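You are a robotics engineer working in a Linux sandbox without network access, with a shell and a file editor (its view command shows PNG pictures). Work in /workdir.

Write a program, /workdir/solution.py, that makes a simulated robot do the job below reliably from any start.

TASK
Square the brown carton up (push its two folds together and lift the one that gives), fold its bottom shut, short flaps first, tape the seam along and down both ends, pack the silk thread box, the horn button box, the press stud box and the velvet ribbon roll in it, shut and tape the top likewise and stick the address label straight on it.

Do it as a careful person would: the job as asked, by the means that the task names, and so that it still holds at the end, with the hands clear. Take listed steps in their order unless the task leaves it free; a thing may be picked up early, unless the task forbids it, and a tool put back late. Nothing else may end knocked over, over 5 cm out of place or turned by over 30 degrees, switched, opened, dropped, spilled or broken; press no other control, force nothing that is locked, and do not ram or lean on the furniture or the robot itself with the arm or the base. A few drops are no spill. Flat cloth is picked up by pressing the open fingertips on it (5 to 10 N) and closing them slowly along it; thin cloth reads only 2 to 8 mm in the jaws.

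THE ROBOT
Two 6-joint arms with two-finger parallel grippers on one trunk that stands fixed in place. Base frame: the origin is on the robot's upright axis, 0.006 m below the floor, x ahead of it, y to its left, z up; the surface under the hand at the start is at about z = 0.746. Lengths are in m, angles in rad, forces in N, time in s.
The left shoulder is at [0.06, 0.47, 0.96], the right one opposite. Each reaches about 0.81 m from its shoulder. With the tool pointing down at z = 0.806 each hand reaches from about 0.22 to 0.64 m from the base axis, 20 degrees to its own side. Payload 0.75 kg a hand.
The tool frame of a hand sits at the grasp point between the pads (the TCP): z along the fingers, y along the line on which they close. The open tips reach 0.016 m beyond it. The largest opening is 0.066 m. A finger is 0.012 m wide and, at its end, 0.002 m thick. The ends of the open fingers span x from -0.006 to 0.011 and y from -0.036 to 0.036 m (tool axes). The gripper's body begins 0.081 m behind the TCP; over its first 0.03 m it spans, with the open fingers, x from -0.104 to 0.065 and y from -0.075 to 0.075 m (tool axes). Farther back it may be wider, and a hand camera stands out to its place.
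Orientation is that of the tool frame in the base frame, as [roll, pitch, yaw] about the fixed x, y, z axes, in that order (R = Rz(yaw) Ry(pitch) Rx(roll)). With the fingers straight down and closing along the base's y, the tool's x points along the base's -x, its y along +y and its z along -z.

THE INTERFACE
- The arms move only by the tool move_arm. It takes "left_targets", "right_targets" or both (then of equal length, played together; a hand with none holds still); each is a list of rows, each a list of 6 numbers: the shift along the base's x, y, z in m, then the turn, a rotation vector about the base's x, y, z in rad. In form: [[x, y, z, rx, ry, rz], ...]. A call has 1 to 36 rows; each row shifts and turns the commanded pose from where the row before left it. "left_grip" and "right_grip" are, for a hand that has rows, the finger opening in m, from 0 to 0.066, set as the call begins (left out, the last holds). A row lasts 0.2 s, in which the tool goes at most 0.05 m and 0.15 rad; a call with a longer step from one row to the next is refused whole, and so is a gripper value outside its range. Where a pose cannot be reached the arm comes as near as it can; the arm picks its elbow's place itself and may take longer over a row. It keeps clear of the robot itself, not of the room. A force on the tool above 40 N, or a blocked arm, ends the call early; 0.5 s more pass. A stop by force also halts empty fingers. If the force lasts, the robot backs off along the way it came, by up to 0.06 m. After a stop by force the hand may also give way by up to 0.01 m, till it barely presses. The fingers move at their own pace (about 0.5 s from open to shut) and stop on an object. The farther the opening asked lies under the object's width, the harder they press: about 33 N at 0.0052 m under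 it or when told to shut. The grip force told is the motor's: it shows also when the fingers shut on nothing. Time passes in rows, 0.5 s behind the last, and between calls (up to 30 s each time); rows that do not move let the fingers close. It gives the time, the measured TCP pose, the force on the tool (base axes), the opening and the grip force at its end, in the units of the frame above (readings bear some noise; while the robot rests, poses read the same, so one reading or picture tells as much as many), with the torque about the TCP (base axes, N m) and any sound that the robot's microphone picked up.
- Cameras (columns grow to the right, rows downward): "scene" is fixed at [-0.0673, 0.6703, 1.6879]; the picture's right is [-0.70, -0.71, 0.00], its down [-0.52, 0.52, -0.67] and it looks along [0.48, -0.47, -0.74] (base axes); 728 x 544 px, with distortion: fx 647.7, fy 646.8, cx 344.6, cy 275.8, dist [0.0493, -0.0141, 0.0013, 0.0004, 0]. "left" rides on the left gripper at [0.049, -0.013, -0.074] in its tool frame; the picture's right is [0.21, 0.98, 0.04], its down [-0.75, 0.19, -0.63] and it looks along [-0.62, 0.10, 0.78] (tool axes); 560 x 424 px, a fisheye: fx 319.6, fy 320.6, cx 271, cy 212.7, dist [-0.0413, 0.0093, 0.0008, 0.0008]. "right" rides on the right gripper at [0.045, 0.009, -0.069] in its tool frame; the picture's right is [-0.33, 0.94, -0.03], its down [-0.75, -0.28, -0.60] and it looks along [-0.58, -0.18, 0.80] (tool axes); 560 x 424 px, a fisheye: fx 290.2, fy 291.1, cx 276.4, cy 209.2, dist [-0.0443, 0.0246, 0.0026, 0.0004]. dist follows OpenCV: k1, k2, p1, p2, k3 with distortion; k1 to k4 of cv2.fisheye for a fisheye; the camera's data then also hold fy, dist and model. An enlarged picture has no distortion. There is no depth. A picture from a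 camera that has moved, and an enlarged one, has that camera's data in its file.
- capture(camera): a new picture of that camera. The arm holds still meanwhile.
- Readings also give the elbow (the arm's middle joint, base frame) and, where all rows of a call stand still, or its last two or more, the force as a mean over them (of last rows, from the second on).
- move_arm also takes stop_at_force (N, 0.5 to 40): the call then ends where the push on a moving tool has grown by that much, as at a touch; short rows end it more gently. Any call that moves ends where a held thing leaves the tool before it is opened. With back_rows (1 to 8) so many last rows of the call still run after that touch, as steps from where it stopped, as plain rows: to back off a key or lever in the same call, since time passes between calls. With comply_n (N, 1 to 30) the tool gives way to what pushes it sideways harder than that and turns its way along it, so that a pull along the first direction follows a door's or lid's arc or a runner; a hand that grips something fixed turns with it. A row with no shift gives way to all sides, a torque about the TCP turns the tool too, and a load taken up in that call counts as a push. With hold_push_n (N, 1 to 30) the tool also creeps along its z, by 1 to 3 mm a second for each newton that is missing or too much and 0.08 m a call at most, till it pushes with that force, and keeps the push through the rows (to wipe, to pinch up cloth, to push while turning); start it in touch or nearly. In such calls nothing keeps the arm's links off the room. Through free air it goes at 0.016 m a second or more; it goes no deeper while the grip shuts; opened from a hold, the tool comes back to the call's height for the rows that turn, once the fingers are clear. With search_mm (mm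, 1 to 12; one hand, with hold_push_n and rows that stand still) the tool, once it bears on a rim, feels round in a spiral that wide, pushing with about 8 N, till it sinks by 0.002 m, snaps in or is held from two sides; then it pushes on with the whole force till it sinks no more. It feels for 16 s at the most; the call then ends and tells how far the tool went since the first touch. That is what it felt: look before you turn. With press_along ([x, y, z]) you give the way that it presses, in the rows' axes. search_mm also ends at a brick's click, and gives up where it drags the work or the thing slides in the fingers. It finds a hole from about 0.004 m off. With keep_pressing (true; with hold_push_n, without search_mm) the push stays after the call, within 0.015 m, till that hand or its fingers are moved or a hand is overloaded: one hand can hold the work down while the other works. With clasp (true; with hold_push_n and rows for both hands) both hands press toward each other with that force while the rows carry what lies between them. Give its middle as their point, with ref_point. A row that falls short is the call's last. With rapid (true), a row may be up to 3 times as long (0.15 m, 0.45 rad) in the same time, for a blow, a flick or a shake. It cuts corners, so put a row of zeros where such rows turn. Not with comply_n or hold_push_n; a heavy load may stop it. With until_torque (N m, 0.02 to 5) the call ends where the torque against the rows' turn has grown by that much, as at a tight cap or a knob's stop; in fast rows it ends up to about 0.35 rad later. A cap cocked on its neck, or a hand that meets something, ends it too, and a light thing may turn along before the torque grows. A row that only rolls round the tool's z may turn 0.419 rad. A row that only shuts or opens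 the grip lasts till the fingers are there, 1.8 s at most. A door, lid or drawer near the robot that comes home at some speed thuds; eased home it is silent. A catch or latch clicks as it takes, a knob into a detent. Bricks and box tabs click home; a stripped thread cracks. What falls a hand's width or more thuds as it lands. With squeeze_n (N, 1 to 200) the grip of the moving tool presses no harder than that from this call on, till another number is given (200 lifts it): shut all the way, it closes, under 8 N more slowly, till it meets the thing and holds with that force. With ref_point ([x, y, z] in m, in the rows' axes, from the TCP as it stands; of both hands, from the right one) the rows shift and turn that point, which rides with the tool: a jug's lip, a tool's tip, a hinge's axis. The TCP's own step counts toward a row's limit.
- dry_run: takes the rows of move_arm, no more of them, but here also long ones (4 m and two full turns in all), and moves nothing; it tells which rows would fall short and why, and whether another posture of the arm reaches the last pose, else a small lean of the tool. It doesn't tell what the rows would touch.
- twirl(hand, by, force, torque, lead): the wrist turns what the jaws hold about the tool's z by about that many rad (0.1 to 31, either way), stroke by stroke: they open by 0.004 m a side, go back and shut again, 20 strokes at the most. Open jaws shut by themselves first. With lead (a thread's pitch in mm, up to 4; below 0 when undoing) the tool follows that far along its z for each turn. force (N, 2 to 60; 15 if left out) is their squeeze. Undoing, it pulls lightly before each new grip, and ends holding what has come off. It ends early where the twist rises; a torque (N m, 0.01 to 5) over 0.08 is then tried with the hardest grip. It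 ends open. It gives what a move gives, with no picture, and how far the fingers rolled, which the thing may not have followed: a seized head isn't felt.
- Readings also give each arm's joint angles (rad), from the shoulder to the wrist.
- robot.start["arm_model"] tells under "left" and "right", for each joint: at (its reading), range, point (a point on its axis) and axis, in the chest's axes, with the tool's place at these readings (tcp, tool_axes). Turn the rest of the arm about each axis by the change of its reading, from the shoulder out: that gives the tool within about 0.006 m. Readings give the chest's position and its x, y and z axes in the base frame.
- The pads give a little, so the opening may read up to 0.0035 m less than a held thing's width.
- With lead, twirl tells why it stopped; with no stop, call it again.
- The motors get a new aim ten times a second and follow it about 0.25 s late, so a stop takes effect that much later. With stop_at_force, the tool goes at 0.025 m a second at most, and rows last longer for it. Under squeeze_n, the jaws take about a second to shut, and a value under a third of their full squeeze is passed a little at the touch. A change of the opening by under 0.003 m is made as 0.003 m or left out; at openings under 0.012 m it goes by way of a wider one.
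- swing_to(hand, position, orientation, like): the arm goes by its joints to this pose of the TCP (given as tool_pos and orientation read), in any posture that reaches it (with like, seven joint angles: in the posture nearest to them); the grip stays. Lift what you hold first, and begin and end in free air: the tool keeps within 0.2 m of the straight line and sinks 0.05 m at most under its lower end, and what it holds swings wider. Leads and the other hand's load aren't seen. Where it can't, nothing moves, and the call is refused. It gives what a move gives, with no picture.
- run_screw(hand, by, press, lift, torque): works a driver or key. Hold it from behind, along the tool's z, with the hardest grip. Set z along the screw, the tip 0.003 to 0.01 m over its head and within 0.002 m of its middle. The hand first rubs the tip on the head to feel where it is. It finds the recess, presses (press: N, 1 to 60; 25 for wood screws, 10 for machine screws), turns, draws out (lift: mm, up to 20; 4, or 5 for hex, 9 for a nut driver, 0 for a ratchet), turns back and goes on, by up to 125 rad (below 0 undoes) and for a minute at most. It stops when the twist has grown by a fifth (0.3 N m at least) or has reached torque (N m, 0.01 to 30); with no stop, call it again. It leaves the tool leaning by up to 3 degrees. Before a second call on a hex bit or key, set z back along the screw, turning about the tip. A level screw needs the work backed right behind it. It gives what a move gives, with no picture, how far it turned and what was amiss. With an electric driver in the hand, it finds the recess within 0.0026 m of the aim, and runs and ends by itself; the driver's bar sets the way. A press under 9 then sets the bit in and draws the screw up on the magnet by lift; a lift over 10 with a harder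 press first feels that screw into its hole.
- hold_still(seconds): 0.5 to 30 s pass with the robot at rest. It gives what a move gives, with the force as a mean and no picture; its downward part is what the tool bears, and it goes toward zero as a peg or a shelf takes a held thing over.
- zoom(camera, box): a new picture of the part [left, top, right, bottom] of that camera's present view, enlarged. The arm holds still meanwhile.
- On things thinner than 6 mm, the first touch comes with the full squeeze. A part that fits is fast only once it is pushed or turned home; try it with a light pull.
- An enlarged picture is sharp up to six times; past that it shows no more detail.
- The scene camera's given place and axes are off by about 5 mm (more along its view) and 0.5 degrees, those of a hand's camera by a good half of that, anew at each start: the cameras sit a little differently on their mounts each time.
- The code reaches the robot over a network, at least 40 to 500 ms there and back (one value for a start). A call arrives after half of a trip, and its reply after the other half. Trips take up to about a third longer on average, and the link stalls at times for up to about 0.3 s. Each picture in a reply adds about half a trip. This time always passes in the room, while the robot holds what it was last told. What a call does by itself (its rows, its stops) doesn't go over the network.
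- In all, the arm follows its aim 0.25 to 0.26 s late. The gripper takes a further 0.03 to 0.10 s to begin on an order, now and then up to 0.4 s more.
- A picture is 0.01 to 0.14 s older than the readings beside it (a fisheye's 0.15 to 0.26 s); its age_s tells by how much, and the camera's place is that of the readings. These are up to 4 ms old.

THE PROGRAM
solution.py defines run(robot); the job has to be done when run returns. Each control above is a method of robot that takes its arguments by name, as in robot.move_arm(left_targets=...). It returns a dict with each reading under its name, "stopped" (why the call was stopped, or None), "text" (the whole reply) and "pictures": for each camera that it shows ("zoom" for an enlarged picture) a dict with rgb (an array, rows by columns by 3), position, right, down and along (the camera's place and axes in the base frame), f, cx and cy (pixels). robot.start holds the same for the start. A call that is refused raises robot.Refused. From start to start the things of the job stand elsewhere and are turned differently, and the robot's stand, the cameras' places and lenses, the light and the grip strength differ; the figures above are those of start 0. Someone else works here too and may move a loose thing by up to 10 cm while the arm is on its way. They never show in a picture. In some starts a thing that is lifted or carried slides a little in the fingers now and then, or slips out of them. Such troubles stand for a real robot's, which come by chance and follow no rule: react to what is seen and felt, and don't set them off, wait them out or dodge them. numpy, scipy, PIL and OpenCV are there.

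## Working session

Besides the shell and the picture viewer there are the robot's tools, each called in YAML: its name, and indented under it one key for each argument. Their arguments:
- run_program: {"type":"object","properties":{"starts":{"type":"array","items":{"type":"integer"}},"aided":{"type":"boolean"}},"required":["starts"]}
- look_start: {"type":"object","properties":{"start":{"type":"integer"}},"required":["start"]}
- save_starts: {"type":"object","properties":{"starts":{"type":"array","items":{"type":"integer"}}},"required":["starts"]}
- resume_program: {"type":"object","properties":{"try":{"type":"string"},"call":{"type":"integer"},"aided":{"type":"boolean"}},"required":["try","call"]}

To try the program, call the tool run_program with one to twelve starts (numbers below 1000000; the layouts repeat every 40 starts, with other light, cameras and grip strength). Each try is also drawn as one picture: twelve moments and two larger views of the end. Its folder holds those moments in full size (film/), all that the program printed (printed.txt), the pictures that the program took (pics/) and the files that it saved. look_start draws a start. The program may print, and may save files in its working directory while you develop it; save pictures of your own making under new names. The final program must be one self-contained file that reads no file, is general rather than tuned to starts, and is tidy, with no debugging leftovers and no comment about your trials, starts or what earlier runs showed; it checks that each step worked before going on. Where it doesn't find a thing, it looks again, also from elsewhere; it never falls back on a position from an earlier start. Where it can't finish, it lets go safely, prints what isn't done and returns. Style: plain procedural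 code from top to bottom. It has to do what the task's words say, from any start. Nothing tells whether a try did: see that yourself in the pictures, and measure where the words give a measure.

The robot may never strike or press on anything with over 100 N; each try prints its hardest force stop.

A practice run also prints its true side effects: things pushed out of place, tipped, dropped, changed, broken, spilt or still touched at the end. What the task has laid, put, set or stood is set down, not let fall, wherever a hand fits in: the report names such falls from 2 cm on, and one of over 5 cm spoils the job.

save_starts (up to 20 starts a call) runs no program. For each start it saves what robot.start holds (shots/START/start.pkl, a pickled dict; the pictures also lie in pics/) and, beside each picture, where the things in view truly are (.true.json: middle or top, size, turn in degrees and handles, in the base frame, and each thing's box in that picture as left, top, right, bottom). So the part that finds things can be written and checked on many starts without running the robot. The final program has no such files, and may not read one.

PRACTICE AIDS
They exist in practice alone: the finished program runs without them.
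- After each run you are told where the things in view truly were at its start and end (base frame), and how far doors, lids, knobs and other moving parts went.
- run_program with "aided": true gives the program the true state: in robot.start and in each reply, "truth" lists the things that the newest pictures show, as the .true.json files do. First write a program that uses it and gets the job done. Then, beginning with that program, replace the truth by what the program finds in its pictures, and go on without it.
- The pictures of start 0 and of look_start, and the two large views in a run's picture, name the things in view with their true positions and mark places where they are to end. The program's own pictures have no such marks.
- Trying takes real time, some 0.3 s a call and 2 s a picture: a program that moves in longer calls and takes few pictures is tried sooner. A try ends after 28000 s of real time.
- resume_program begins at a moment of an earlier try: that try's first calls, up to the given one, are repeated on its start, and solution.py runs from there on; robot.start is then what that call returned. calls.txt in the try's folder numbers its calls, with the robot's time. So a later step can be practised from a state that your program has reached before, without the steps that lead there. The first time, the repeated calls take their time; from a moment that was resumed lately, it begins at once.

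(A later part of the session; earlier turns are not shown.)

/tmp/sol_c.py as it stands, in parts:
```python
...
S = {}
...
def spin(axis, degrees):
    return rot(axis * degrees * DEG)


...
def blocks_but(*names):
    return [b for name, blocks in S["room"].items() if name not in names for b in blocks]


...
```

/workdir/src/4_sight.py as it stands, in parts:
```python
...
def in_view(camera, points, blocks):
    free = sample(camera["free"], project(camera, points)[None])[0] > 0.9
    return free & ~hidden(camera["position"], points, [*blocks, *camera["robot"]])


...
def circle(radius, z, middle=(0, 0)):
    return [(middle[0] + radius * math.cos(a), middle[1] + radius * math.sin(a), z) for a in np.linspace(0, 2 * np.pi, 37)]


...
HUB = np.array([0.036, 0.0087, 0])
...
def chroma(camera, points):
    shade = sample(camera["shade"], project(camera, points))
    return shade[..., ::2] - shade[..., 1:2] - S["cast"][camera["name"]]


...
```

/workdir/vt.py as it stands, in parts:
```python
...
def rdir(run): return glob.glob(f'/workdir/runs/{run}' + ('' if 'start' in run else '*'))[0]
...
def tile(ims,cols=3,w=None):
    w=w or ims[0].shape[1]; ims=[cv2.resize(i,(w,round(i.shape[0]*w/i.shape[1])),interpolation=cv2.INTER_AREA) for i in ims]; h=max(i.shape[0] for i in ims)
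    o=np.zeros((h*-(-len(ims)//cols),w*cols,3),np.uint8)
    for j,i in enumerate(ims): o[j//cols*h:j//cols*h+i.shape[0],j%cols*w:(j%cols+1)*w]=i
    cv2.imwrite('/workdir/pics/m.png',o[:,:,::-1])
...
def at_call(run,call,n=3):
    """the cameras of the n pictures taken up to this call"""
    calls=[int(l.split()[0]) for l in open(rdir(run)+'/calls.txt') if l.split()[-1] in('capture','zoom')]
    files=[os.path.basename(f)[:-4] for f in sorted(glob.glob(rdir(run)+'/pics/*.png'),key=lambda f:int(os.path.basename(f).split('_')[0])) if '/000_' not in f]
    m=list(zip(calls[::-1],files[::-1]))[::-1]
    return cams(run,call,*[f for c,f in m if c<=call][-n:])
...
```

```bash
cd /workdir; cat vt.py; cat dev/drops.py; cat s.sh b.sh e.sh kk.sh g.sh; ls runs | tail -12; ls runs/*102*11* | head -30
```

```text
import pickle,glob,sys,json,time,os
for _f in sorted(glob.glob('/workdir/src/*.py')): exec(compile(open(_f).read(),_f,'exec'))
np.set_printoptions(precision=2,suppress=True,linewidth=200)
def rdir(run): return glob.glob(f'/workdir/runs/{run}' + ('' if 'start' in run else '*'))[0]
def states(run):
    f=open(rdir(run)+'/state.pkl','rb'); o={}
    while True:
        try: i,d=pickle.load(f); o[i]=d
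        except EOFError: return o
def loadpic(f):
    c=json.load(open(f[:-4]+'.json')); c={k:(np.array(v) if isinstance(v,list) else v) for k,v in c.items()}
    c['rgb']=cv2.imread(f)[:,:,::-1].copy(); return c
def draw(views,scale=1,col=(0,255,0),ims=None):
    out=[]
    for i,(c,e,b) in enumerate(views):
        im=ims[i] if ims else cv2.resize((255*(c['rgb']/255.)**0.7).astype(np.uint8),None,fx=scale,fy=scale)
        s=in_view(c,e[:,0],b)
        for u in (project(c,e[s,0])+0.5)*scale-0.5: cv2.circle(im,tuple(np.rint(u*16).astype(int).tolist()),14,col,-1,cv2.LINE_AA,4)
        out.append(im)
    return out
def tile(ims,cols=3,w=None):
    w=w or ims[0].shape[1]; ims=[cv2.resize(i,(w,round(i.shape[0]*w/i.shape[1])),interpolation=cv2.INTER_AREA) for i in ims]; h=max(i.shape[0] for i in ims)
    o=np.zeros((h*-(-len(ims)//cols),w*cols,3),np.uint8)
    for j,i in enumerate(ims): o[j//cols*h:j//cols*h+i.shape[0],j%cols*w:(j%cols+1)*w]=i
    cv2.imwrite('/workdir/pics/m.png',o[:,:,::-1])
def shot(s):
    r=pickle.load(open(f'/workdir/shots/{s}/start.pkl','rb')); T={}
    for f in glob.glob(f'/workdir/shots/{s}/pics/*.true.json'):
        t=json.load(open(f)); T.update({x['name']:x for x in (t if isinstance(t,list) else t['things'])})
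    S.update(reply=r,T=T,held={h:[] for h in SIDES}); note_errors(np.zeros(42))
    return [prepared(n,p) for n,p in r['pictures'].items()]
def tb():
    b=S['T']['black project board']; return np.r_[np.array(b['centre'])+Z*0.006,(b['yaw']+90)*DEG]
def tour(run):
    st=states(run); pics=[l.split() for l in open(rdir(run)+'/printed.txt') if l.startswith('PIC')]
    files=[f for f in sorted(glob.glob(rdir(run)+'/pics/*.png')) if '000_' not in f and 'scene' not in f][-len(pics):]
    def get(j):
        d=st[int(pics[j][1])]; S.update(reply=d['reply'],T=d['T']); return prepared(pics[j][2],loadpic(files[j]))
    return get
def ortho(c,o,m,xr,yr,z,res=0.5):
    y,x=np.mgrid[yr[1]:yr[0]:-res,xr[0]:xr[1]:res]; im=sample((255*(c['rgb']/255.)**.7).astype(np.uint8),project(c,o+np.stack([x,y,x*0+z],-1)@m.T/1000))
    for gx in range(-(-xr[0]//20)*20,xr[1],20):
        u=int((gx-xr[0])/res); cv2.putText(im,str(gx),(u-10,10),0,0.35,(255,255,0),1)
        for gy in range(-(-yr[0]//20)*20,yr[1],20):
            v=int((yr[1]-gy)/res); cv2.drawMarker(im,(u,v),(0,255,255),cv2.MARKER_CROSS,4); cv2.putText(im,str(gy),(1,v+3),0,0.35,(255,255,0),1)
    return im
def cams(run,call,*files):
    st=states(run); S.update(st[call]); note_errors(S['errors'])
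    return [prepared(f.split('_')[1].replace('zoom','scene'),loadpic(f'{rdir(run)}/pics/{f}.png')) for f in files]
def at_call(run,call,n=3):
    """the cameras of the n pictures taken up to this call"""
    calls=[int(l.split()[0]) for l in open(rdir(run)+'/calls.txt') if l.split()[-1] in('capture','zoom')]
    files=[os.path.basename(f)[:-4] for f in sorted(glob.glob(rdir(run)+'/pics/*.png'),key=lambda f:int(os.path.basename(f).split('_')[0])) if '/000_' not in f]
    m=list(zip(calls[::-1],files[::-1]))[::-1]
    return cams(run,call,*[f for c,f in m if c<=call][-n:])
S['taped']=False
exec(open('/workdir/vt.py').read())
import re
for run in sorted(sum((glob.glob('/workdir/runs/'+a.replace('_','_start')) for a in sys.argv[1:]),[])):
    run=os.path.basename(run); ns=[int(l.split()[0]) for l in open(rdir(run)+'/printed.txt') if l[0].isdigit() and 'left the tool' in l]
    if not ns: continue
    st=states(run)
    for n in ns:
        try:
            d=st[n-1]; side='left' if '(left' in st[n]['reply']['stopped'] else 'right'; load=d['load'][side]; name={'gun':'red tape gun','carton':'brown carton'}.get(load,load)
            m=n-1
            while m in st and st[m]['load'][side]: m-=1
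            a=d['T'].get(name); b=next((st[j]['T'][name] for j in range(n+2,n+25) if j in st and st[j]['T'][name]['centre']!=st[n]['T'][name]['centre']),st[n]['T'][name])
            print(run,n,str(load)[:5],f"held {st[n]['reply']['time']-st[m+1]['reply']['time']:.0f}s tool z+{(st[n]['reply'][side+'_tool_pos'][2]-d['board'][0][2])*1000:.0f} ends tilt{b['tilt']} yaw{b['yaw']}",np.round((b['centre']-d['board'][0])@d['board'][1]*1000).astype(int))
        except Exception as e: print(run,n,repr(e)[:30])
# sh s.sh RUN FIRST LAST  (resume at a stage)   |  ST=n sh s.sh - survey LAST
cd /workdir; echo "def main(robot):
    for n in ('long flaps','short flaps'): S.get('room',{}).pop(n,0)
    staged('$2','${3:-end}')" > dev/t.py
if [ "$1" = - ]; then sh b.sh; else r=$(basename $(ls -d runs/$1* | head -1)); n=$(grep "STAGE $2 at" runs/$r/printed.txt | awk '{print $4}'); echo "resume $r $n"; sh b.sh $r $n; fi
cd /workdir; (echo "RESUME='$1 $2'.split(); DRY=False"; cat src/*.py dev/h.py dev/aid.py dev/t.py) > solution.py; python3 dev/dry.py $ST
cd /workdir; python3 -c "
import sys; sys.path.insert(0,'/workdir')
from r import *
exec(sys.stdin.read())"
# sh kk.sh RUN starts...   very compact events
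cd /workdir; sh k.sh "$@" | sed -E 's/SURVEY 0;THINGS [0-9]+;//; s/roller q0\.[0-9]+\/[0-9]+ \[[-0-9,]+\] \[[-0-9,]+\] slip \[-?[0-9]+,(-?[0-9]+),-?[0-9]+\]/s\1/g; s/tape( [-0-9]+)( [-0-9]+)( [-0-9]+)( [-0-9]+)[-0-9 ]*/T\2\4/g; s/(label -?[0-9]+\.[0-9])[0-9]*/\1/; s/x [RL]\[[^;]*;/;/g' | cut -c1-${C:-700}
# sh g.sh RUN_startN  [from to]   events only, or all calls in a range
cd /workdir; f=runs/$(echo $1 | sed 's/_/_start/')/printed.txt
if [ -n "$2" ]; then grep -v '^ *$' $f | awk -v a=$2 -v b=$3 '$1~/^[0-9]+$/{n=$1} n>=a&&n<=b'; else grep -v '^ *$' $f | grep -vE 'TIGHT.*: [0-9]' | grep -E '^[^0-9]|stopped|REACH|thud|snap|force|left the' | sed -E 's/\|.*//' | grep -E "${G:-.}"; fi | sed -E 's/ [BFLR][BT]=(89|90)//g; s/ +/ /g; s/\[ /[/g; s/W90 //; s/ t90//; s/ g0.0//g; s/ [01]d//g' | cut -c1-${C:-170}
101_start8
101_start9
102_start0
102_start11
102_start14
102_start16
102_start17
102_start18
102_start19
102_start8
103_start16
104_start16
calls.txt
film
film.png
pics
printed.txt
solution.py
state.pkl
v008_board.jpg
v093_y.jpg
v101_gun.jpg
v105_label.jpg
v109_good.jpg
v113_good.jpg
v117_good.jpg
v121_good.jpg
v125_flat.jpg
v131_good.jpg
v149_flat.jpg
v155_flat.jpg
v175_lying.jpg
v181_lying.jpg
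v195_carton.jpg
v209_carton.jpg
v223_carton.jpg
v229_carton.jpg
v241_carton.jpg
v277_carton.jpg
v283_gun.jpg
v294_roller.jpg
v314_roller.jpg
```

```bash
cd /workdir; cat dev/h.py dev/t.py; wc -l dev/*.py
```

```text
from scipy.optimize import least_squares
import pickle, os, time, traceback, warnings
warnings.simplefilter('ignore')
np.set_printoptions(precision=4,suppress=True,linewidth=200)
D=DEG
DOWN=np.diag([-1.,1,-1])
VERB=[1]
class Wrap:
    def __init__(s,r,n): s.r=r; s.n=n; s.Refused=r.Refused; s.start=r.start; s.f=open('state.pkl','wb'); s.last=None; s.mid=False
    def dump(s):
        if s.last and VERB[0]:
            r=S['reply']; k,kw=s.last; o=''
            for h in SIDES:
                if h+'_targets' in kw or kw.get('hand')==h:
                    a,b=pose(h); p,m=aim(h)
                    o+=f"{h[0].upper()}{(a*1000).round().astype(int)} e{((a-p)*1000).round().astype(int)} {np.degrees(np.linalg.norm(rotvec(b@m.T))):.0f}d F{np.round(r[h+'_contact_force']).astype(int)} g{r[h+'_grip_width']*1000:.1f} "
            if o and not s.mid: print(s.n,' '.join(o.split()),r['stopped'] or '','REACH' if 'out of reach' in r['text'] else '',*[f'{k}: {v}' for k,v in r.items() if not k.startswith(('left_','right_','chest')) and 'allow' not in k and 'stop' not in k and k not in('stopped','text','time','arm_model','truth','pictures')],tline())
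        s.last=None
        d={k:v for k,v in S.items() if k not in('robot','shots','fresh')}
        if 'scene' in d: d['scene']={k:v for k,v in d['scene'].items() if k not in('rgb','shade','slopes','free','robot')}
        d['reply']=d['reply']; d['reply']={k:v for k,v in d['reply'].items() if k not in('pictures','truth')}
        pickle.dump((s.n,d),s.f); s.f.flush()
    def __getattr__(s,k):
        def f(**kw):
            s.dump(); s.n+=1; r=getattr(s.r,k)(**kw); s.last=(k,kw); s.mid=len(kw.get('left_targets',kw.get('right_targets',[])))==36 and not r['stopped']; truth(r); return r
        return f
def truth(r):
    S.setdefault('fresh',{}).update({t['name']:t for t in r.get('truth',[])})
    S.setdefault('T',{}).update({t['name']:t for t in r.get('truth',[])})
    for t in r.get('truth',[]):
        if t['name'].endswith('wall'): S['wall']=180-t['now'] if 'back' in t['name'] else t['now']
def tline():
    o=f"| W{S.get('wall',0):.0f} "; T=S['T']
    for n in sorted(T):
        t=T[n]
        if 'now' in t:
            if abs(t['now'])>2.5 and 'wall' not in n: o+=''.join(w[0] for w in n.split()[2:4]).upper()+f"={t['now']:.0f} "
        elif n in('brown carton','red tape gun')[:S.get('tn',1)]: o+=f"{n.split()[-1][0]}{[round(1000*v) for v in t.get('centre',t.get('top'))]} y{t.get('yaw'):.0f} t{t.get('tilt')} ".replace(', ',',')
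    if o==S.get('tline'): return ''
    S['tline']=o
    return o
def say(*a):
    S['robot'].dump(); print('  ',*a,tline())
def load_state():
    f=open(f'/workdir/runs/{RESUME[0]}/state.pkl','rb'); o=None
    try:
        while True:
            i,d=pickle.load(f)
            if i==int(RESUME[1]) and (o is None or d.get('staged')==i and o.get('stagename')!=d.get('stagename')): o=d
    except EOFError: return o
def run(robot):
    n=0; S.update(reply=robot.start,room={},load=dict.fromkeys(SIDES),held={s:[] for s in SIDES},packed=[],pinned={},taped=False,lifted=False)
    for s in SIDES: S[s]={}; reset_aim(s)
    if RESUME:
        n=int(RESUME[1]); f=open(f'/workdir/runs/{RESUME[0]}/state.pkl','rb')
        d=load_state()
        if 'r' in d:
            for s in SIDES: p,m=d.pop(s); reset_aim(s,(p+m@TIP,m))
            d.pop('r')
        S.update(d); S['reply']=robot.start
        if 'errors' in S: note_errors(S['errors']); S['scene']['free']=np.zeros((544,728)); S['place']=S.get('place') or 'gun' in S and work_place(); 'gun' in S and S.setdefault('home',(S['gun'][0]+S['gun'][1][:,1]*S.get('aside',0),S['gun'][1]))
    else: S['cam']={k:v for k,v in robot.start['pictures']['scene'].items() if k!='rgb'}
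    S['robot']=Wrap(robot,n); truth(robot.start)
    try: main(S['robot'])
    except Exception: S['robot'].dump(); print("\n".join(l for l in traceback.format_exc().split("\n") if l.startswith("  File") or not l.startswith(" "))[-500:])
    finally: S['robot'].dump(); print('END',S['robot'].n,round(S['reply']['time'])); print(' '*3000)
def peek(p,half=0.2):
    c=S['scene']; uv=project(c,p); h=half*c['f']/np.dot(np.array(p)-c['position'],c['along'])
    w=h*4/3; u=np.clip(uv[0],w,728-w); v=np.clip(uv[1],h,544-h)
    return S['robot'].zoom(camera='scene',box=[int(max(0,u-w)),int(max(0,v-h)),int(min(728,u+w)),int(min(544,v+h))])
def cap(c='scene'): return S['robot'].capture(camera=c)
def variant(starts):
    b=np.array(S['T']['black project board']['centre'][:2])
    P={0:(.469,-.283),1:(.419,-.157),2:(.42,-.164),3:(.522,-.234),4:(.483,-.283),5:(.483,-.093),6:(.469,-.148),7:(.45,-.178),8:(.485,-.198),9:(.441,-.153),10:(.464,-.194),11:(.482,-.305),12:(.403,-.207),13:(.39,-.405),14:(.479,-.331),15:(.482,-.172),16:(.479,-.136),17:(.504,-.105),18:(.456,-.226),19:(.458,-.123)}
    return int(np.argmin([np.linalg.norm(b-P[s]) for s in starts]))
def wall(): return S['wall']
def ang(n): return S['T'][f'brown carton {n} flap']['now']
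def tboard():
    b=S['T']['black project board']; return np.array(b['centre'])+Z*0.006,rot(Z*(b['yaw']+90)*D)
def tcarton():
    """middle of the walls; axes: x front->back wall, y right->left wall, z toward the bottom flaps"""
    c={k:np.array(S['T'][('brown carton '+k).strip()]['centre']) for k in('','back wall','left wall','right wall')}
    y=unit(c['left wall']-c['right wall']); x=c['back wall']-c['']; x=unit(x-y*(x@y))
    return sum(c.values())/4,np.column_stack([x,y,np.cross(x,y)])
def flat():
    t=S['T']['brown carton left wall']; i=S['T']['brown carton inside']; C=rot(Z*(i['yaw']+90)*D)
    o=np.array(t['centre'])+C@[0,0.075,0]; o[2]=S['T']['black project board']['foot_top_z'][1]
    return o,C
def sync():
    for s in SIDES: take_up(s)
def cstate():
    c,K=tcarton(); say('carton',(c*1000).round(),'x',K[:,0].round(2),'z',K[:,2].round(2))
def qs(side,p,m): print(side,posture(side,p,m))
def gunframe():
    o,B=tboard(); return o+B@[0.007,-0.321,0],B@rot(Z*10*D)
def lean(tilt, heading=90):
    """The direction that is tilt degrees from straight down, toward a heading."""
    t, h = tilt * DEG, heading * DEG
    return np.array([np.sin(t) * np.cos(h), np.sin(t) * np.sin(h), -np.cos(t)])


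def lab():
    t=S['T']['address label']; say('label',t['centre'],t['yaw'],t['tilt'],t['foot_top_z'])
def main(robot):
    for n in ('long flaps','short flaps'): S.get('room',{}).pop(n,0)
    staged('survey','end')
  152 dev/aid.py
  218 dev/arm_v1.py
   21 dev/c1.py
   26 dev/c2.py
   32 dev/c3.py
   20 dev/cam.py
   16 dev/cartonset.py
   21 dev/cramp.py
   14 dev/drops.py
   46 dev/dry.py
    8 dev/ends.py
    5 dev/ex.py
   10 dev/goodset.py
  104 dev/h.py
   11 dev/inhand.py
   56 dev/kin.py
    8 dev/lay.py
    8 dev/lays.py
   44 dev/map.py
    5 dev/mapw.py
   12 dev/plot.py
   11 dev/rollset.py
    6 dev/smoke.py
   13 dev/sq.py
    3 dev/t.py
   19 dev/t_cal.py
   12 dev/t_lay.py
   26 dev/t_map.py
   22 dev/tails.py
   15 dev/tapes.py
   14 dev/wall.py
  165 dev/x0.py
 1143 total
```

```bash
cd /workdir; cat dev/aid.py dev/dry.py; python3 dev/drops.py '09[5-9]_*' '10[0-2]_*'
```

```text
import sys
def tblock(n):
    t=S['T'][n]; return [(np.array(t['centre']),rot(Z*t['yaw']*D),np.array(t['size'])/2)]
def I(v): return str(np.round(v).astype(int).tolist()).replace(' ','')
def skew(): return S['board'][0]-tboard()[0]
def dry_survey():
    o,B=S['board']=tboard(); S['gun']=gunframe(); S['label']=o+B@[.08,.3,.075],B
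    S['room']={'board':[block(o,B,(-200,-600,-100),(600,600,0))],'feeder':[block(o,B,(42,240,0),(165,360,76))],'label':[block(o,B,(22,262,72),(137,338,77))],
      'leaflet':[block(o+B@[0.2,0,-0.012],B@rot(Y*30*D),(0,-280,0),(100,340,300))],'gun':gun_blocks(*gunframe())}
    for n in GOODS: S['room'][n]=tblock(n)
    S['flat']=flat() if 'brown carton left wall' in S['T'] else (o+B@[0.005,0.18,0],B); dry_find_flat()
_slide=slide
def slide(spot,places):
    print('   SLIDE',I((places[-1][0]-places[0][0])@S['board'][1]*1000),round(heading_of(places[0][1].T@places[-1][1][:,0]))); _slide(spot,places); S['slid']=places[-1]; S.pop('slid') if 'carton' in S else 0
    if DRY and 'carton' not in S: S['flat']=places[-1]
_drag=drag_gun
def drag_gun(g): print('   DRAG gun',I((g[0]-S['gun'][0])*1000),round(heading_of(S['gun'][1].T@g[1][:,0]))); _drag(g)
def dry_find_gun(): note_lying_gun(*(S['gun'] if 'home' in S else gunframe()))
_pushing=pushing
def pushing(side,p,m,f): return (p,m) if DRY and (side in S['pinned'] or sys._getframe(1).f_code.co_name=='level') else _pushing(side,p,m,f)
_aside=move_aside
def move_aside(n,*f): print('   ASIDE',n[:5]); _aside(n,*f)
def dry_find_flat(): S['room']['walls']=[block(*S['flat'],(-126,-362,0),(126,0,12))]
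RNG=None
def dry_find_carton(*free):
    if RNG and len(free)==2:
        c,k=S['carton']; note_carton(c+RNG.normal(0,0.006,3)*[1,1,0],spin(Z,RNG.normal(0,1.5))@k,S['flaps'],S['shear'])
def dry_find_lying(): return *S['room']['walls'][0][:2],0
def off_survey(r): return 'board',I((S['board'][0]-tboard()[0])*1000),'zero',I(ZERO['left']*1000),I(ZERO['right']*1000)
def off_find_flat(r): g=S.pop('slid',0); return I((S['flat'][0]-skew()-flat()[0])*1000),*(['miss',I((S['flat'][0]-g[0])@g[1]*1000),round(heading_of(g[1].T@S['flat'][1][:,0]))] if g else [])
def off_find_gun(r): t=S['T']['red tape gun']; return I((S['gun'][0]-skew()-t['centre']+Z*.029)*1000),round(heading_of(S['gun'][1][:,0])-t['yaw'])
def off_find_label(r): return I((S['label'][0]-skew()-S['T']['address label']['centre'])*1000),
def off_find_good(r,n,side):
    a,b=S['room'][n][0],tblock(n)[0]; return n[:5],I((a[0]-skew()-b[0])*1000),round((heading_of(a[1][:,0])-S['T'][n]['yaw']+90)%180-90)*('roll' not in n),I((a[2]-b[2])*2000),'t',S['T'][n]['tilt']
def off_find_lying(r): return I((r[0]-skew()-tcarton()[0])*1000),round(r[2])
def off_find_carton(r,*a):
    c,k=S['carton']; up=c[2]-S['board'][0][2]>0.08; names=('back','left','front','right') if up else ('front','left','back','right'); F=S['fresh']; e=[]; f=[]
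    for i,n in enumerate(names):
        w='brown carton'+('' if n=='front' else f' {n} wall'); fl=f"brown carton {n} {'bottom' if up else 'top'} flap"
        if w in F: e.append((wall_frame(c,k,i,S['shear'])[0]-skew()-F[w]['centre'])[:2]*1000)
        f.append(f"{S['flaps'][i]:.0f}"+('?' if fl not in F else f"({F[fl]['now']:.0f})" if abs(F[fl]['now']-S['flaps'][i])>3 else ''))
    return I(np.mean(e,0)),round(np.abs(e).max()),'at',I((c-S['place'][0])[:2]*1000),round(heading_of(S['place'][1].T@k[:,0])),'sh',round(S['shear']),'fl',*f
def off_find_roller(r):
    t=S['T']['red tape gun']; p,m=pose('right'); G0=m@S['roller'][1]
    h=np.array(t['handles'][0]) if 'handles' in t else None
    def res(v):
        G=rot(v)@G0; r=[np.arccos(G[2,2])-t['tilt']*D,np.cross(G[:,0],[np.cos(t['yaw']*D),np.sin(t['yaw']*D),0])[2],*(v*0.02)]
        return r+(list((h-t['centre']-G@[-0.094,-0.017,0])/0.095) if h is not None else list(np.cross(G[:,1],G0[:,1])*0.2))
    s=least_squares(res,np.zeros(3)); G=rot(s.x)@G0; R=t['centre']+G@[0.141,-0.051,0]+skew()
    return I(np.degrees(rotvec(G0.T@G))),I(S['carton'][1].T@(p+m@S['roller'][0]-R)*1000),'slip',I(np.degrees(rotvec(S['roller'][1]@GUN_GRASP)))
def off_seen_tape(r,*a): return ' '.join('-' if v!=v else f'{v*100:.0f}' for v in r),
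def dry_find_roller():
    v=np.r_[0,0,0,0,float(os.environ.get("SW",0))*DEG,0]; note_gun(*gun_in_jaws(v)); return v
def dry_label_at(o,m,s,u): return 0 if u==CARTON else None
def off_label_at(r,*a): return 'label',r
def dry_seen_tape(*a): return np.ones(3)
_look=look
def look(*a,**k): return [] if DRY else _look(*a,**k)
_fit=fit; _best_fit=best_fit; LAST={}
def fit(model,*a):
    r=_fit(model,*a); LAST.update(m=model,r=r); return r
def best_fit(model,*a):
    r=_best_fit(model,*a); LAST.update(m=model,r=r); return r
def overlay(name):
    ims=[]
    for c,e,b in LAST['m'](LAST['r'][0]):
        sc=480/c['rgb'].shape[1]; im=cv2.resize((255*(c['rgb']/255.)**0.7).astype(np.uint8),(480,round(c['rgb'].shape[0]*sc)),interpolation=cv2.INTER_AREA)
        for u in (project(c,e[in_view(c,e[:,0],b),0])+0.5)*sc-0.5: cv2.circle(im,tuple(np.rint(u*16).astype(int).tolist()),10,(0,255,0),-1,cv2.LINE_AA,4)
        ims.append(cv2.resize(im,(480,362)))
    cv2.imwrite(f"v{S['robot'].n:03d}_{name}.jpg",np.hstack(ims)[:,:,::-1])
def hook(name):
    f=globals()[name]
    def g(*a):
        if DRY: return globals().get('dry_'+name,lambda *a:None)(*a)
        S['fresh']={}; t=time.process_time(); LAST.clear()
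        try: r=f(*a)
        finally:
            if LAST: overlay(name[5:])
        try: o=globals()['off_'+name](r,*a)
        except Exception as e: o=(str(r)[:30] if name!='find_board' else '',)
        say(name[5:],*((f"q{LAST['r'][2].mean():.2f}/{len(LAST['r'][2])}",) if LAST else ()),*o,*([f'{time.process_time()-t:.0f}s'] if time.process_time()-t>8 else [])); return r
    globals()[name]=g
for _n in [n for n in globals() if n in('survey','label_at') or n.startswith(('find_','seen_')) and n!='find_goods']: hook(_n)
STAGES='survey things square stand brace seal1 aside turn open silk horn press velvet seal2 tidy peel label end'.split()
class Done(Exception): pass
def staged(first='survey',last='end'):
    def stage(n):
        if STAGES.index(n)<STAGES.index(first): return False
        S.update(staged=S['robot'].n,stagename=n); S['robot'].dump(); print('STAGE',n,'at',S['robot'].n)
        if STAGES.index(n)>STAGES.index(last): raise Done
        return True
    try:
        for n,(_,*step) in zip(STAGES,STEPS):
            if stage(n):
                if DRY: step[0](*step[1:])
                elif not attempt(*step): print('GAVE UP',n); return
        stage('end')
    except Done: pass
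_choose=choose
def choose(what,options,score,enough=0.015,least=0.002):
    t=time.time(); b=_choose(what,options,score,enough,least); s=score(b)
    if s<enough or time.time()-t>3: print(f'   TIGHT {what}: {s*1000:.0f} ({time.time()-t:.0f}s)')
    return b
_margin=margin; CALLS=[]
def margin(side,poses,opening=0.0,near=None,**o):
    v=_margin(side,poses,opening,near,**o); CALLS.append((v,side,poses,opening,near,o)); del CALLS[:-1500]; return v
def explain(side,poses,opening,near,o):
    global LOW,HIGH
    out=[]; bad=0
    for j,at in enumerate(poses):
        lo,hi=LOW,HIGH; LOW,HIGH=lo-9,hi+9; q=posture(side,*at); LOW,HIGH=lo,hi; qq=postures(side,poses)[1]; q=qq[j] if qq else q
        if q is None: d=np.linalg.norm(at[0]-at[1]@(Z*HAND+TIP)-SHOULDER[side]); out.append(f'far{d*1000:.0f}'); bad=max(bad,d-0.59); continue
        s=np.minimum(q-LOW,HIGH-q); c={f'q{s.argmin()}={q[s.argmin()]:.2f}':slack(side,q)}; sk=set(S['room'])
        c['robot']=clearance(side,q,opening,skip=sk,beside=o.get('beside',()))
        if near: c['near']=clearance(side,q,opening,skip=sk,near=near[j])
        for n in S['room']:
            if n not in o.get('skip',()): c[n]=clearance(side,q,opening,skip=sk-{n},touch=o.get('touch',()))
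        n=min(c,key=c.get); out.append(f'{n}:{c[n]*1000:.0f}' if c[n]<0.012 else f'({q[3]:.1f},{q[4]:.1f},{q[5]:.1f})' if j in(0,len(poses)-1) else '.'); bad=max(bad,0.012-c[n])
    return bad,side[0]+' z'+str(poses[0][1][:,2].round(2))+' '+' '.join(out)
def why(n=3):
    for side in SIDES:
        for b,t in sorted(explain(*c[1:]) for c in CALLS if c[1]==side and c[0]<0.012)[:n]: print('   WHY',t)
_choose2=choose
def choose(what,options,score,enough=0.015,least=0.002):
    if not isinstance(options,type(x for x in ())) or 'flaps' not in what and 'turn the' not in what: CALLS.clear()
    try: b=_choose2(what,options,score,enough,least)
    except Trouble:
        if os.environ.get('W'): why()
        raise
    finally: CALLS.clear()
    if os.environ.get('W') and score(b)<enough: why(1)
    return b
_move=move
def slowly(n):
    """split the next moves into single poses, for n calls"""
    global move
    left=[n]
    def f(l=None,r=None,**k):
        l=k.pop('left',l); r=k.pop('right',r)
        if k.get('step')==0.045: return _move(l,r,**k)
        for i in range(len(l or r)):
            _move(l and [l[i]],r and [r[i]],**k); left[0]-=1
            if left[0]==0: peek(S['carton'][0]+Z*0.08,0.13); raise Done
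        return True
    move=f
_travel=travel
def travel(side,way,opening=None):
    if os.environ.get('TR'):
        q0=S[side]['q']; q1=(postures(side,way)[1] or postures(side,way[:1])[1] or [q0])[0]; w=max(width(side),opening or 0); b=resting(other(side))
        print('   TRAVEL',side,q0.round(2),q1.round(2),[round(clearance(side,q,w,beside=b)*1000) for q in(q0,q1)],I(forward(side,q0)[2]*1000),explain(side,[forward(side,q0)[2:]],w,None,dict(beside=b))[1][-20:])
    _travel(side,way,opening)
import sys,os,io,contextlib,json,glob
os.chdir('/tmp'); G={}; exec(compile(open(os.environ.get('SOL','/workdir/solution.py')).read(),'/workdir/solution.py','exec'),G); globals().update(G)
class Fake:
    class Refused(Exception): pass
    def __init__(s,start):
        if RESUME:
            f=open(f'/workdir/runs/{RESUME[0]}/state.pkl','rb')
            while True:
                i,d=pickle.load(f)
                if i==int(RESUME[1]): break
            s.start=d.get('reply',d.get('r'))
        else:
            n=start; start%=20; s.start=pickle.load(open(f'/workdir/shots/{start}/start.pkl','rb')); s.start['truth']=sum([(lambda t:t if isinstance(t,list) else t['things'])(json.load(open(f))) for f in glob.glob(f'/workdir/shots/{start}/pics/*.true.json')],[])
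            if n>=100:
                g=G['RNG']=np.random.default_rng(n); b=[dict(t) for t in s.start['truth'] if 'board' in t['name']][0]; yaw=g.uniform(-15,15); R=spin(Z,yaw-90-b['yaw'])
                o=spin(Z,yaw)@[g.uniform(.415,.518),g.uniform(-.295,-.04-.004*(yaw+15)),g.uniform(.736,.755)]; print('LAYOUT',I(o*1000),round(yaw))
                for t in s.start['truth']:
                    if 'centre' in t: t['centre']=list(o+R@(np.array(t['centre'])-b['centre']))
                    if 'yaw' in t: t['yaw']+=yaw-90-b['yaw']
                    if 'foot_top_z' in t: t['foot_top_z']=[z+o[2]-b['centre'][2] for z in t['foot_top_z']]
        s.r=dict(s.start,stopped=None,text=''); s.cmd={}
    def put(s,h,p,m,near):
        s.cmd[h]=p,m; s.r[h+'_tool_pos']=p; s.r[h+'_orientation']=Rotation.from_matrix(m).as_euler('xyz')
        lo,hi=G['LOW'],G['HIGH']; G['LOW'],G['HIGH']=lo-1,hi+1; b0=BASE[h]; BASE[h]=SHOULDER[h],np.eye(3); q=posture(h,p+m@TIP,m,np.sign(near[4])); BASE[h]=b0; G['LOW'],G['HIGH']=lo,hi
        if q is not None: s.r[h+'_joint angles']=np.insert(q*MIRROR[h],2,0)
    def move_arm(s,**k):
        s.r=dict(s.r)
        for h in SIDES:
            if h+'_targets' in k:
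                p,m=s.cmd.get(h,(S[h]['sent'][0]-S[h]['sent'][1]@TIP,S[h]['sent'][1]))
                for r in k[h+'_targets']: p=p+r[:3]; m=rot(r[3:])@m
                s.put(h,p,m,sys._getframe(2).f_locals['arms'][h]['q']); n=len(k[h+'_targets'])
                if h+'_grip' in k:
                    w=0.003; tip=p+m@TIP
                    if 'gun' in S and np.linalg.norm(tip-gun_way(S['gun'],0)[-1][0])<0.03: w=0.0216
                    for g in GOODS:
                        if g in S.get('room',{}) and distance(tip[None],S['room'][g])<0: w=2*S['room'][g][0][2][1]
                    s.r[h+'_grip_width']=max(w,k[h+'_grip'])
        s.r['time']+=0.2*n+0.8; f=sys._getframe(5); s.r['heard']='rip' if f.f_code.co_name=='roll_wall' and f.f_locals.get('depth',0)>=24 else ''
        return s.r
    def swing_to(s,hand,position,orientation,like):
        s.r=dict(s.r); s.put(hand,np.array(position),Rotation.from_euler('xyz',orientation).as_matrix(),np.delete(like,2)*MIRROR[hand]); return s.r
    def __getattr__(s,k): return lambda **kw:s.r
o=io.StringIO(); G['DRY']=True; G['lead']=lambda *a:np.zeros(6)
with contextlib.redirect_stdout(o): run(Fake(int(sys.argv[1]) if len(sys.argv)>1 else 7))
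t=o.getvalue().strip().split('\n'); print('\n'.join(l[:200] for l in (t if os.environ.get('V') else [l for l in t[-12:] if 'File' not in l or ' in ' in l and not any(w in l for w in (' run',' main',' staged',' job',' choose'))] if any('Trouble' in l or 'Error' in l for l in t) else t[-1:]) if '^^' not in l))
096_start12 610 gun held 12s tool z+222 ends tilt0 yaw-154.0 [ 190 -329   31]
096_start3 135 silk  held 3s tool z+108 ends tilt0 yaw-149.0 [-123  251   17]
097_start12 497 silk  held 3s tool z+108 ends tilt0 yaw40.0 [-138  249   88]
097_start3 298 gun held 89s tool z+207 ends tilt0 yaw59.0 [ 103 -339   31]
099_start1 609 gun held 96s tool z+222 ends tilt91 yaw100.0 [ 103 -144  381]
099_start2 470 press held 3s tool z+96 ends tilt0 yaw178.0 [-150  173   15]
100_start4 542 velve held 14s tool z+22 ends tilt0 yaw-71.0 [-181  329   94]
101_start11 331 gun held 41s tool z+295 ends tilt90 yaw-51.0 [ -7 -17 338]
101_start14 544 gun held 64s tool z+63 ends tilt0 yaw1.0 [  12 -309   30]
101_start8 503 carto held 6s tool z+247 ends tilt180 yaw-94.0 [-63  83 156]
101_start9 615 horn  held 2s tool z+93 ends tilt0 yaw90.0 [-146  162   89]
102_start11 463 gun held 39s tool z+260 ends tilt90 yaw158.0 [  26 -342   51]
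```

```bash
cd /workdir; sh g.sh 102_11 455 480; python3 - <<'EOF'
exec(open('/workdir/vt.py').read())
calls=[l.split() for l in open(rdir('102_start11')+'/calls.txt')]
print([ (c[0],c[-1]) for c in calls if c[-1] in('capture','zoom') and c[0].isdigit() and int(c[0])>460][:40])
calls=[l.split() for l in open(rdir('101_start11')+'/calls.txt')]
print([ (c[0],c[-1]) for c in calls if c[-1] in('capture','zoom') and c[0].isdigit() and int(c[0])>330][:40])
EOF
sh g.sh 101_11 325 345
```

```text
455 R[498 -268 1062] e[3 -6 -1] 2d F[12 0 -2] g21.8 | W89 c[337,-210,882] y-51 t89 
456 R[496 -265 1063] e[4 -6 -1] 2d F[12 0 -2] g21.8 | W89 c[337,-209,882] y-51 t89 
457 R[494 -262 1063] e[4 -6 -1] 2d F[12 -2 -1] g21.8 | W89 c[336,-209,882] y-51 t89 
458 R[492 -260 1064] e[5 -8 -1] 3d F[13 -1 -2] g21.8 | W89 c[335,-208,883] y-51 t89 
459 R[490 -258 1064] e[6 -8 -1] 3d F[13 -2 -1] g21.9 
Trouble: the tape doesn't take
460 R[488 -255 1064] e[6 -8 -2] 3d F[13 -2 -1] g21.9 | W89 c[334,-207,883] y-51 t89 
462 R[446 -279 1127] e[1 -4 -6] 2d F[2 1 -10] g21.9 | W89 c[343,-213,879] y-51 
Trouble: stopped in row 12 (right hand): the held thing left the tool; the commanded pose is now the measured one
463 R[396 -623 992] e[0 0 0] F[0 0 -1] stopped in row 12 (right hand): the held thing left the tool; the commanded pose is now the measured one heard: thud | W89 c[343,-2
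465 R[395 -624 992] e[0 -1 0] F[-1 0 -1] 
467 L[336 -82 963] e[-2 0 -8] F[4 -9 -2] g66.0 | W89 c[343,-213,879] y-51 BB=52 FB=53 LB=88 RB=88 
468 L[336 -81 962] e[-1 1 -8] F[4 -8 -3] g66.0 
469 R[395 -624 992] e[0 0 0] F[1 0 3] 
470 R[238 -314 1089] e[0 -1 -2] F[3 1 -4] g65.8 
471 L[335 -81 959] e[-1 -1 -3] F[1 -2 3] g66.0 
472 L[241 116 1207] e[0 1 -1] F[-1 0 -6] g66.0 
 carton q0.54/634 [1,0] 2 at [12,10] 3 sh 0 fl 64(52) 89 53 89 
477 L[213 -139 1090] e[-1 -1 -4] F[1 1 2] g36.0 
478 L[270 -137 1150] e[-1 -1 -7] F[0 2 1] g36.0 
479 L[326 -49 957] e[1 1 -1] F[1 -3 2] g36.0 
480 L[373 -82 947] e[-1 1 -2] F[-4 8 2] g36.0 | W89 c[354,-224,879] y-53 BB=52 FB=53 LB=88 RB=88 
Trouble: a flap was missed
[('474', 'capture'), ('475', 'capture'), ('476', 'zoom')]
[('342', 'capture'), ('343', 'capture'), ('344', 'zoom'), ('367', 'capture'), ('368', 'capture'), ('369', 'zoom'), ('372', 'capture'), ('373', 'capture'), ('374', 'zoom'), ('377', 'capture'), ('378', 'capture'), ('379', 'zoom'), ('382', 'capture'), ('383', 'capture'), ('384', 'zoom'), ('387', 'capture'), ('388', 'capture'), ('389', 'zoom'), ('394', 'capture'), ('395', 'capture'), ('396', 'zoom'), ('399', 'capture'), ('400', 'capture'), ('401', 'zoom'), ('404', 'capture'), ('405', 'capture'), ('406', 'zoom'), ('409', 'capture'), ('410', 'capture'), ('411', 'zoom'), ('416', 'capture'), ('417', 'capture'), ('418', 'zoom'), ('421', 'capture'), ('422', 'capture'), ('423', 'zoom'), ('426', 'capture'), ('427', 'capture'), ('428', 'zoom'), ('431', 'capture')]
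325 R[510 -280 1047] e[5 -7 -5] 3d F[12 -2 -2] g21.9 | W91 c[356,-229,882] y-51 FT=4 
326 R[509 -278 1047] e[6 -7 -6] 3d F[13 -2 -3] g21.9 | W91 c[355,-228,883] y-51 FT=4 
327 R[506 -275 1050] e[6 -7 -3] 3d F[14 -3 -1] g22.1 
Trouble: the tape doesn't take
328 R[504 -272 1051] e[7 -8 -3] 3d F[14 -1 -1] g22.3 | W91 c[354,-227,884] y-51 FT=4 
330 R[467 -295 1115] e[4 -5 -9] 2d F[4 -2 -10] g22.4 | W91 c[351,-225,886] y-51 t89 FT=4 
Trouble: stopped in row 22 (right hand): the held thing left the tool; the commanded pose is now the measured one
331 R[528 -528 1028] e[0 0 0] F[0 0 -1] stopped in row 22 (right hand): the held thing left the tool; the commanded pose is now the measured one | W91 c[359,-233,879] y-5
333 R[528 -528 1028] e[0 0 0] F[1 0 0] | W91 c[359,-233,879] y-51 BB=86 FB=88 
335 L[350 -92 962] e[-2 2 -8] F[5 -10 -1] g65.5 | W91 c[360,-232,879] y-51 BB=53 FB=52 LB=88 RB=88 
336 L[350 -92 962] e[-2 2 -8] F[4 -10 -1] g65.5 
337 R[528 -529 1028] e[0 0 0] F[0 1 2] 
338 R[240 -311 1090] e[1 -1 0] F[5 3 4] g65.8 
339 L[351 -92 960] e[0 0 -2] F[0 -1 3] g65.5 
340 L[241 118 1206] e[0 0 -1] F[-1 1 -6] g65.5 
 carton q0.51/651 [1,-3] 3 at [27,-10] 3 sh 1 fl 53 91(88) 51 90 
345 L[225 -123 1256] e[-1 0 -2] F[2 0 3] g35.5 
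```

```bash
cd /workdir; python3 - <<'EOF'
exec(open('/workdir/vt.py').read())
ims=[]
for n in (369,374,379,384):
    cs=at_call('101_start11',n)
    ims+=[(255*(c['rgb']/255.)**0.7).astype(np.uint8) for c in cs[1:]]
print(S['T']['red tape gun'])
tile(ims,4,400)
EOF
```

```text
{'name': 'red tape gun', 'centre': [0.579, -0.524, 0.801], 'size': [0.307, 0.125, 0.058], 'yaw': 105.0, 'tilt': 90, 'foot_top_z': [0.688, 0.915], 'handles': [[0.603, -0.614, 0.784]]}
```

View /workdir/pics/m.png

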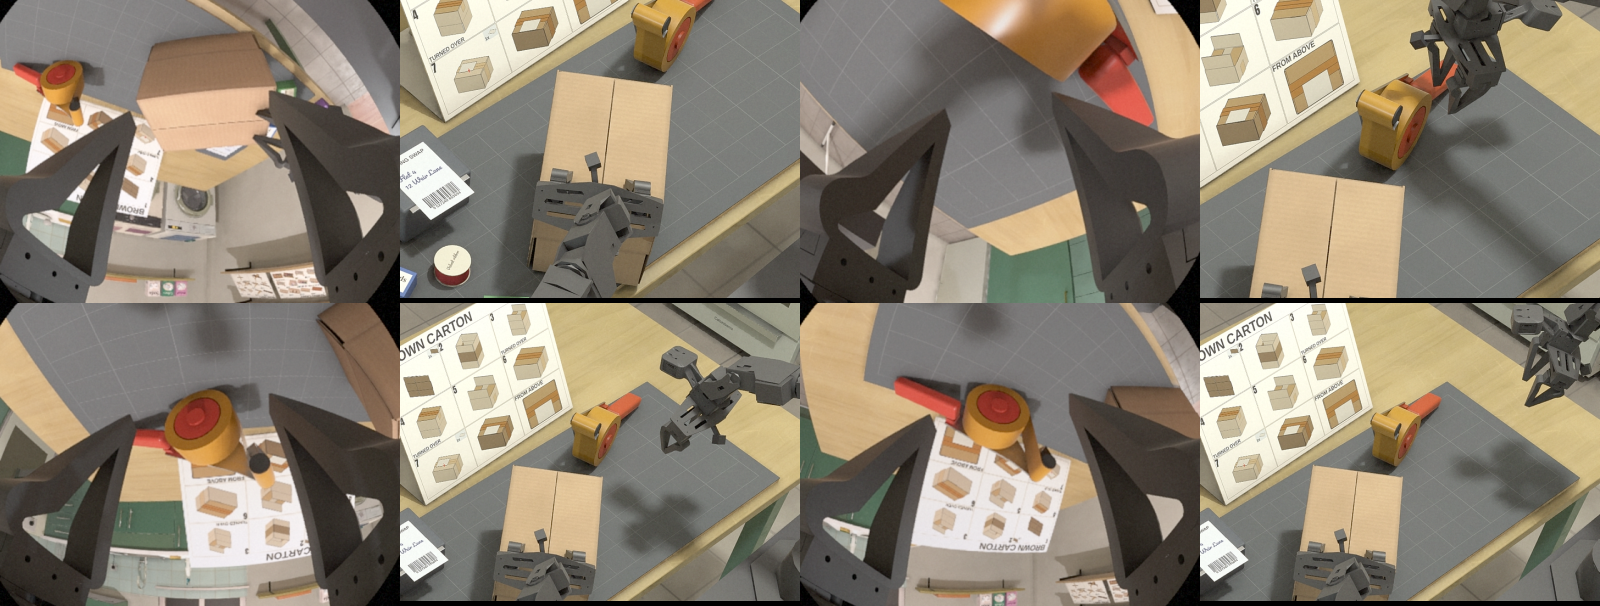

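```bash
cd /workdir; cat /tmp/cov.txt | cut -c1-260; python3 - <<'EOF'
exec(open('/workdir/vt.py').read())
E2=spin(Y,-21.3)@spin(X,-90)
for run,ns in (('101_start11',(369,379,384)),('102_start11',(476,)),('102_start0',(101,)),('102_start14',(101,)),('102_start18',(101,))):
  for n in ns:
    cs=at_call(run,n); t=S['T']['red tape gun']; k=spin(Z,t['yaw'])@(E2 if t['tilt']>45 else np.eye(3)); sk=S['board'][0]-np.array(S['T']['black project board']['centre'])-Z*.006
    g=np.array(t['centre'])+sk-k@(Z*.029)
    h=g+np.array([(x,-.0177,.029) for x in np.linspace(-.14,-.04,5)])@k.T
    r=g+(np.array(circle(46,29,HUB*1000))[::6]/1000)@k.T
    for c in cs:
        s=in_view(c,h,blocks_but('leaflet','board','gun')); s2=in_view(c,r,blocks_but('leaflet','board','gun'))
        if s.any(): print(run,n,c['name'],np.median(chroma(c,h[None])[0][s],0),s.sum(),np.median(chroma(c,r[None])[0][s2],0),s2.sum(), chroma(c,(S['board'][0]+S['board'][1]@[0,-.47,-.012])[None,None])[0])
EOF
```

```text
101_start11 369 right [ 0.1  -0.12] 5 [nan nan] 0 [[-0.02  0.  ]]
101_start11 369 scene [ 0.31 -0.67] 4 [nan nan] 0 [[0.02 0.04]]
101_start11 379 right [ 1.12 -0.19] 3 [ 0.48 -0.86] 7 [[ 0.2  -0.38]]
101_start11 379 scene [ 0.87 -0.43] 5 [ 0.33 -0.73] 7 [[ 0.16 -0.4 ]]
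101_start11 384 right [ 1.07 -0.17] 5 [ 0.49 -0.91] 7 [[-0.02  0.  ]]
101_start11 384 scene [ 0.87 -0.42] 5 [ 0.34 -0.75] 7 [[ 0.16 -0.4 ]]
102_start11 476 left [ 0.88 -0.41] 5 [ 0.37 -0.49] 7 [[ 0.29 -0.49]]
102_start11 476 right [ 0.94 -0.22] 5 [ 0.44 -0.84] 5 [[-0.02  0.  ]]
102_start0 101 right [ 0.72 -0.07] 5 [ 0.48 -0.49] 7 [[ 0.34 -0.28]]
102_start14 101 right [ 0.82 -0.1 ] 5 [ 0.76 -0.3 ] 6 [[ 0.24 -0.19]]
102_start18 101 right [ 0.67 -0.05] 5 [ 0.43 -0.34] 7 [[ 0.16 -0.12]]
numpy/_core/fromnumeric.py:3860: RuntimeWarning: Mean of empty slice.
  return _methods._mean(a, axis=axis, dtype=dtype,
numpy/_core/_methods.py:136: RuntimeWarning: invalid value encountered in divide
  ret = um.true_divide(
```

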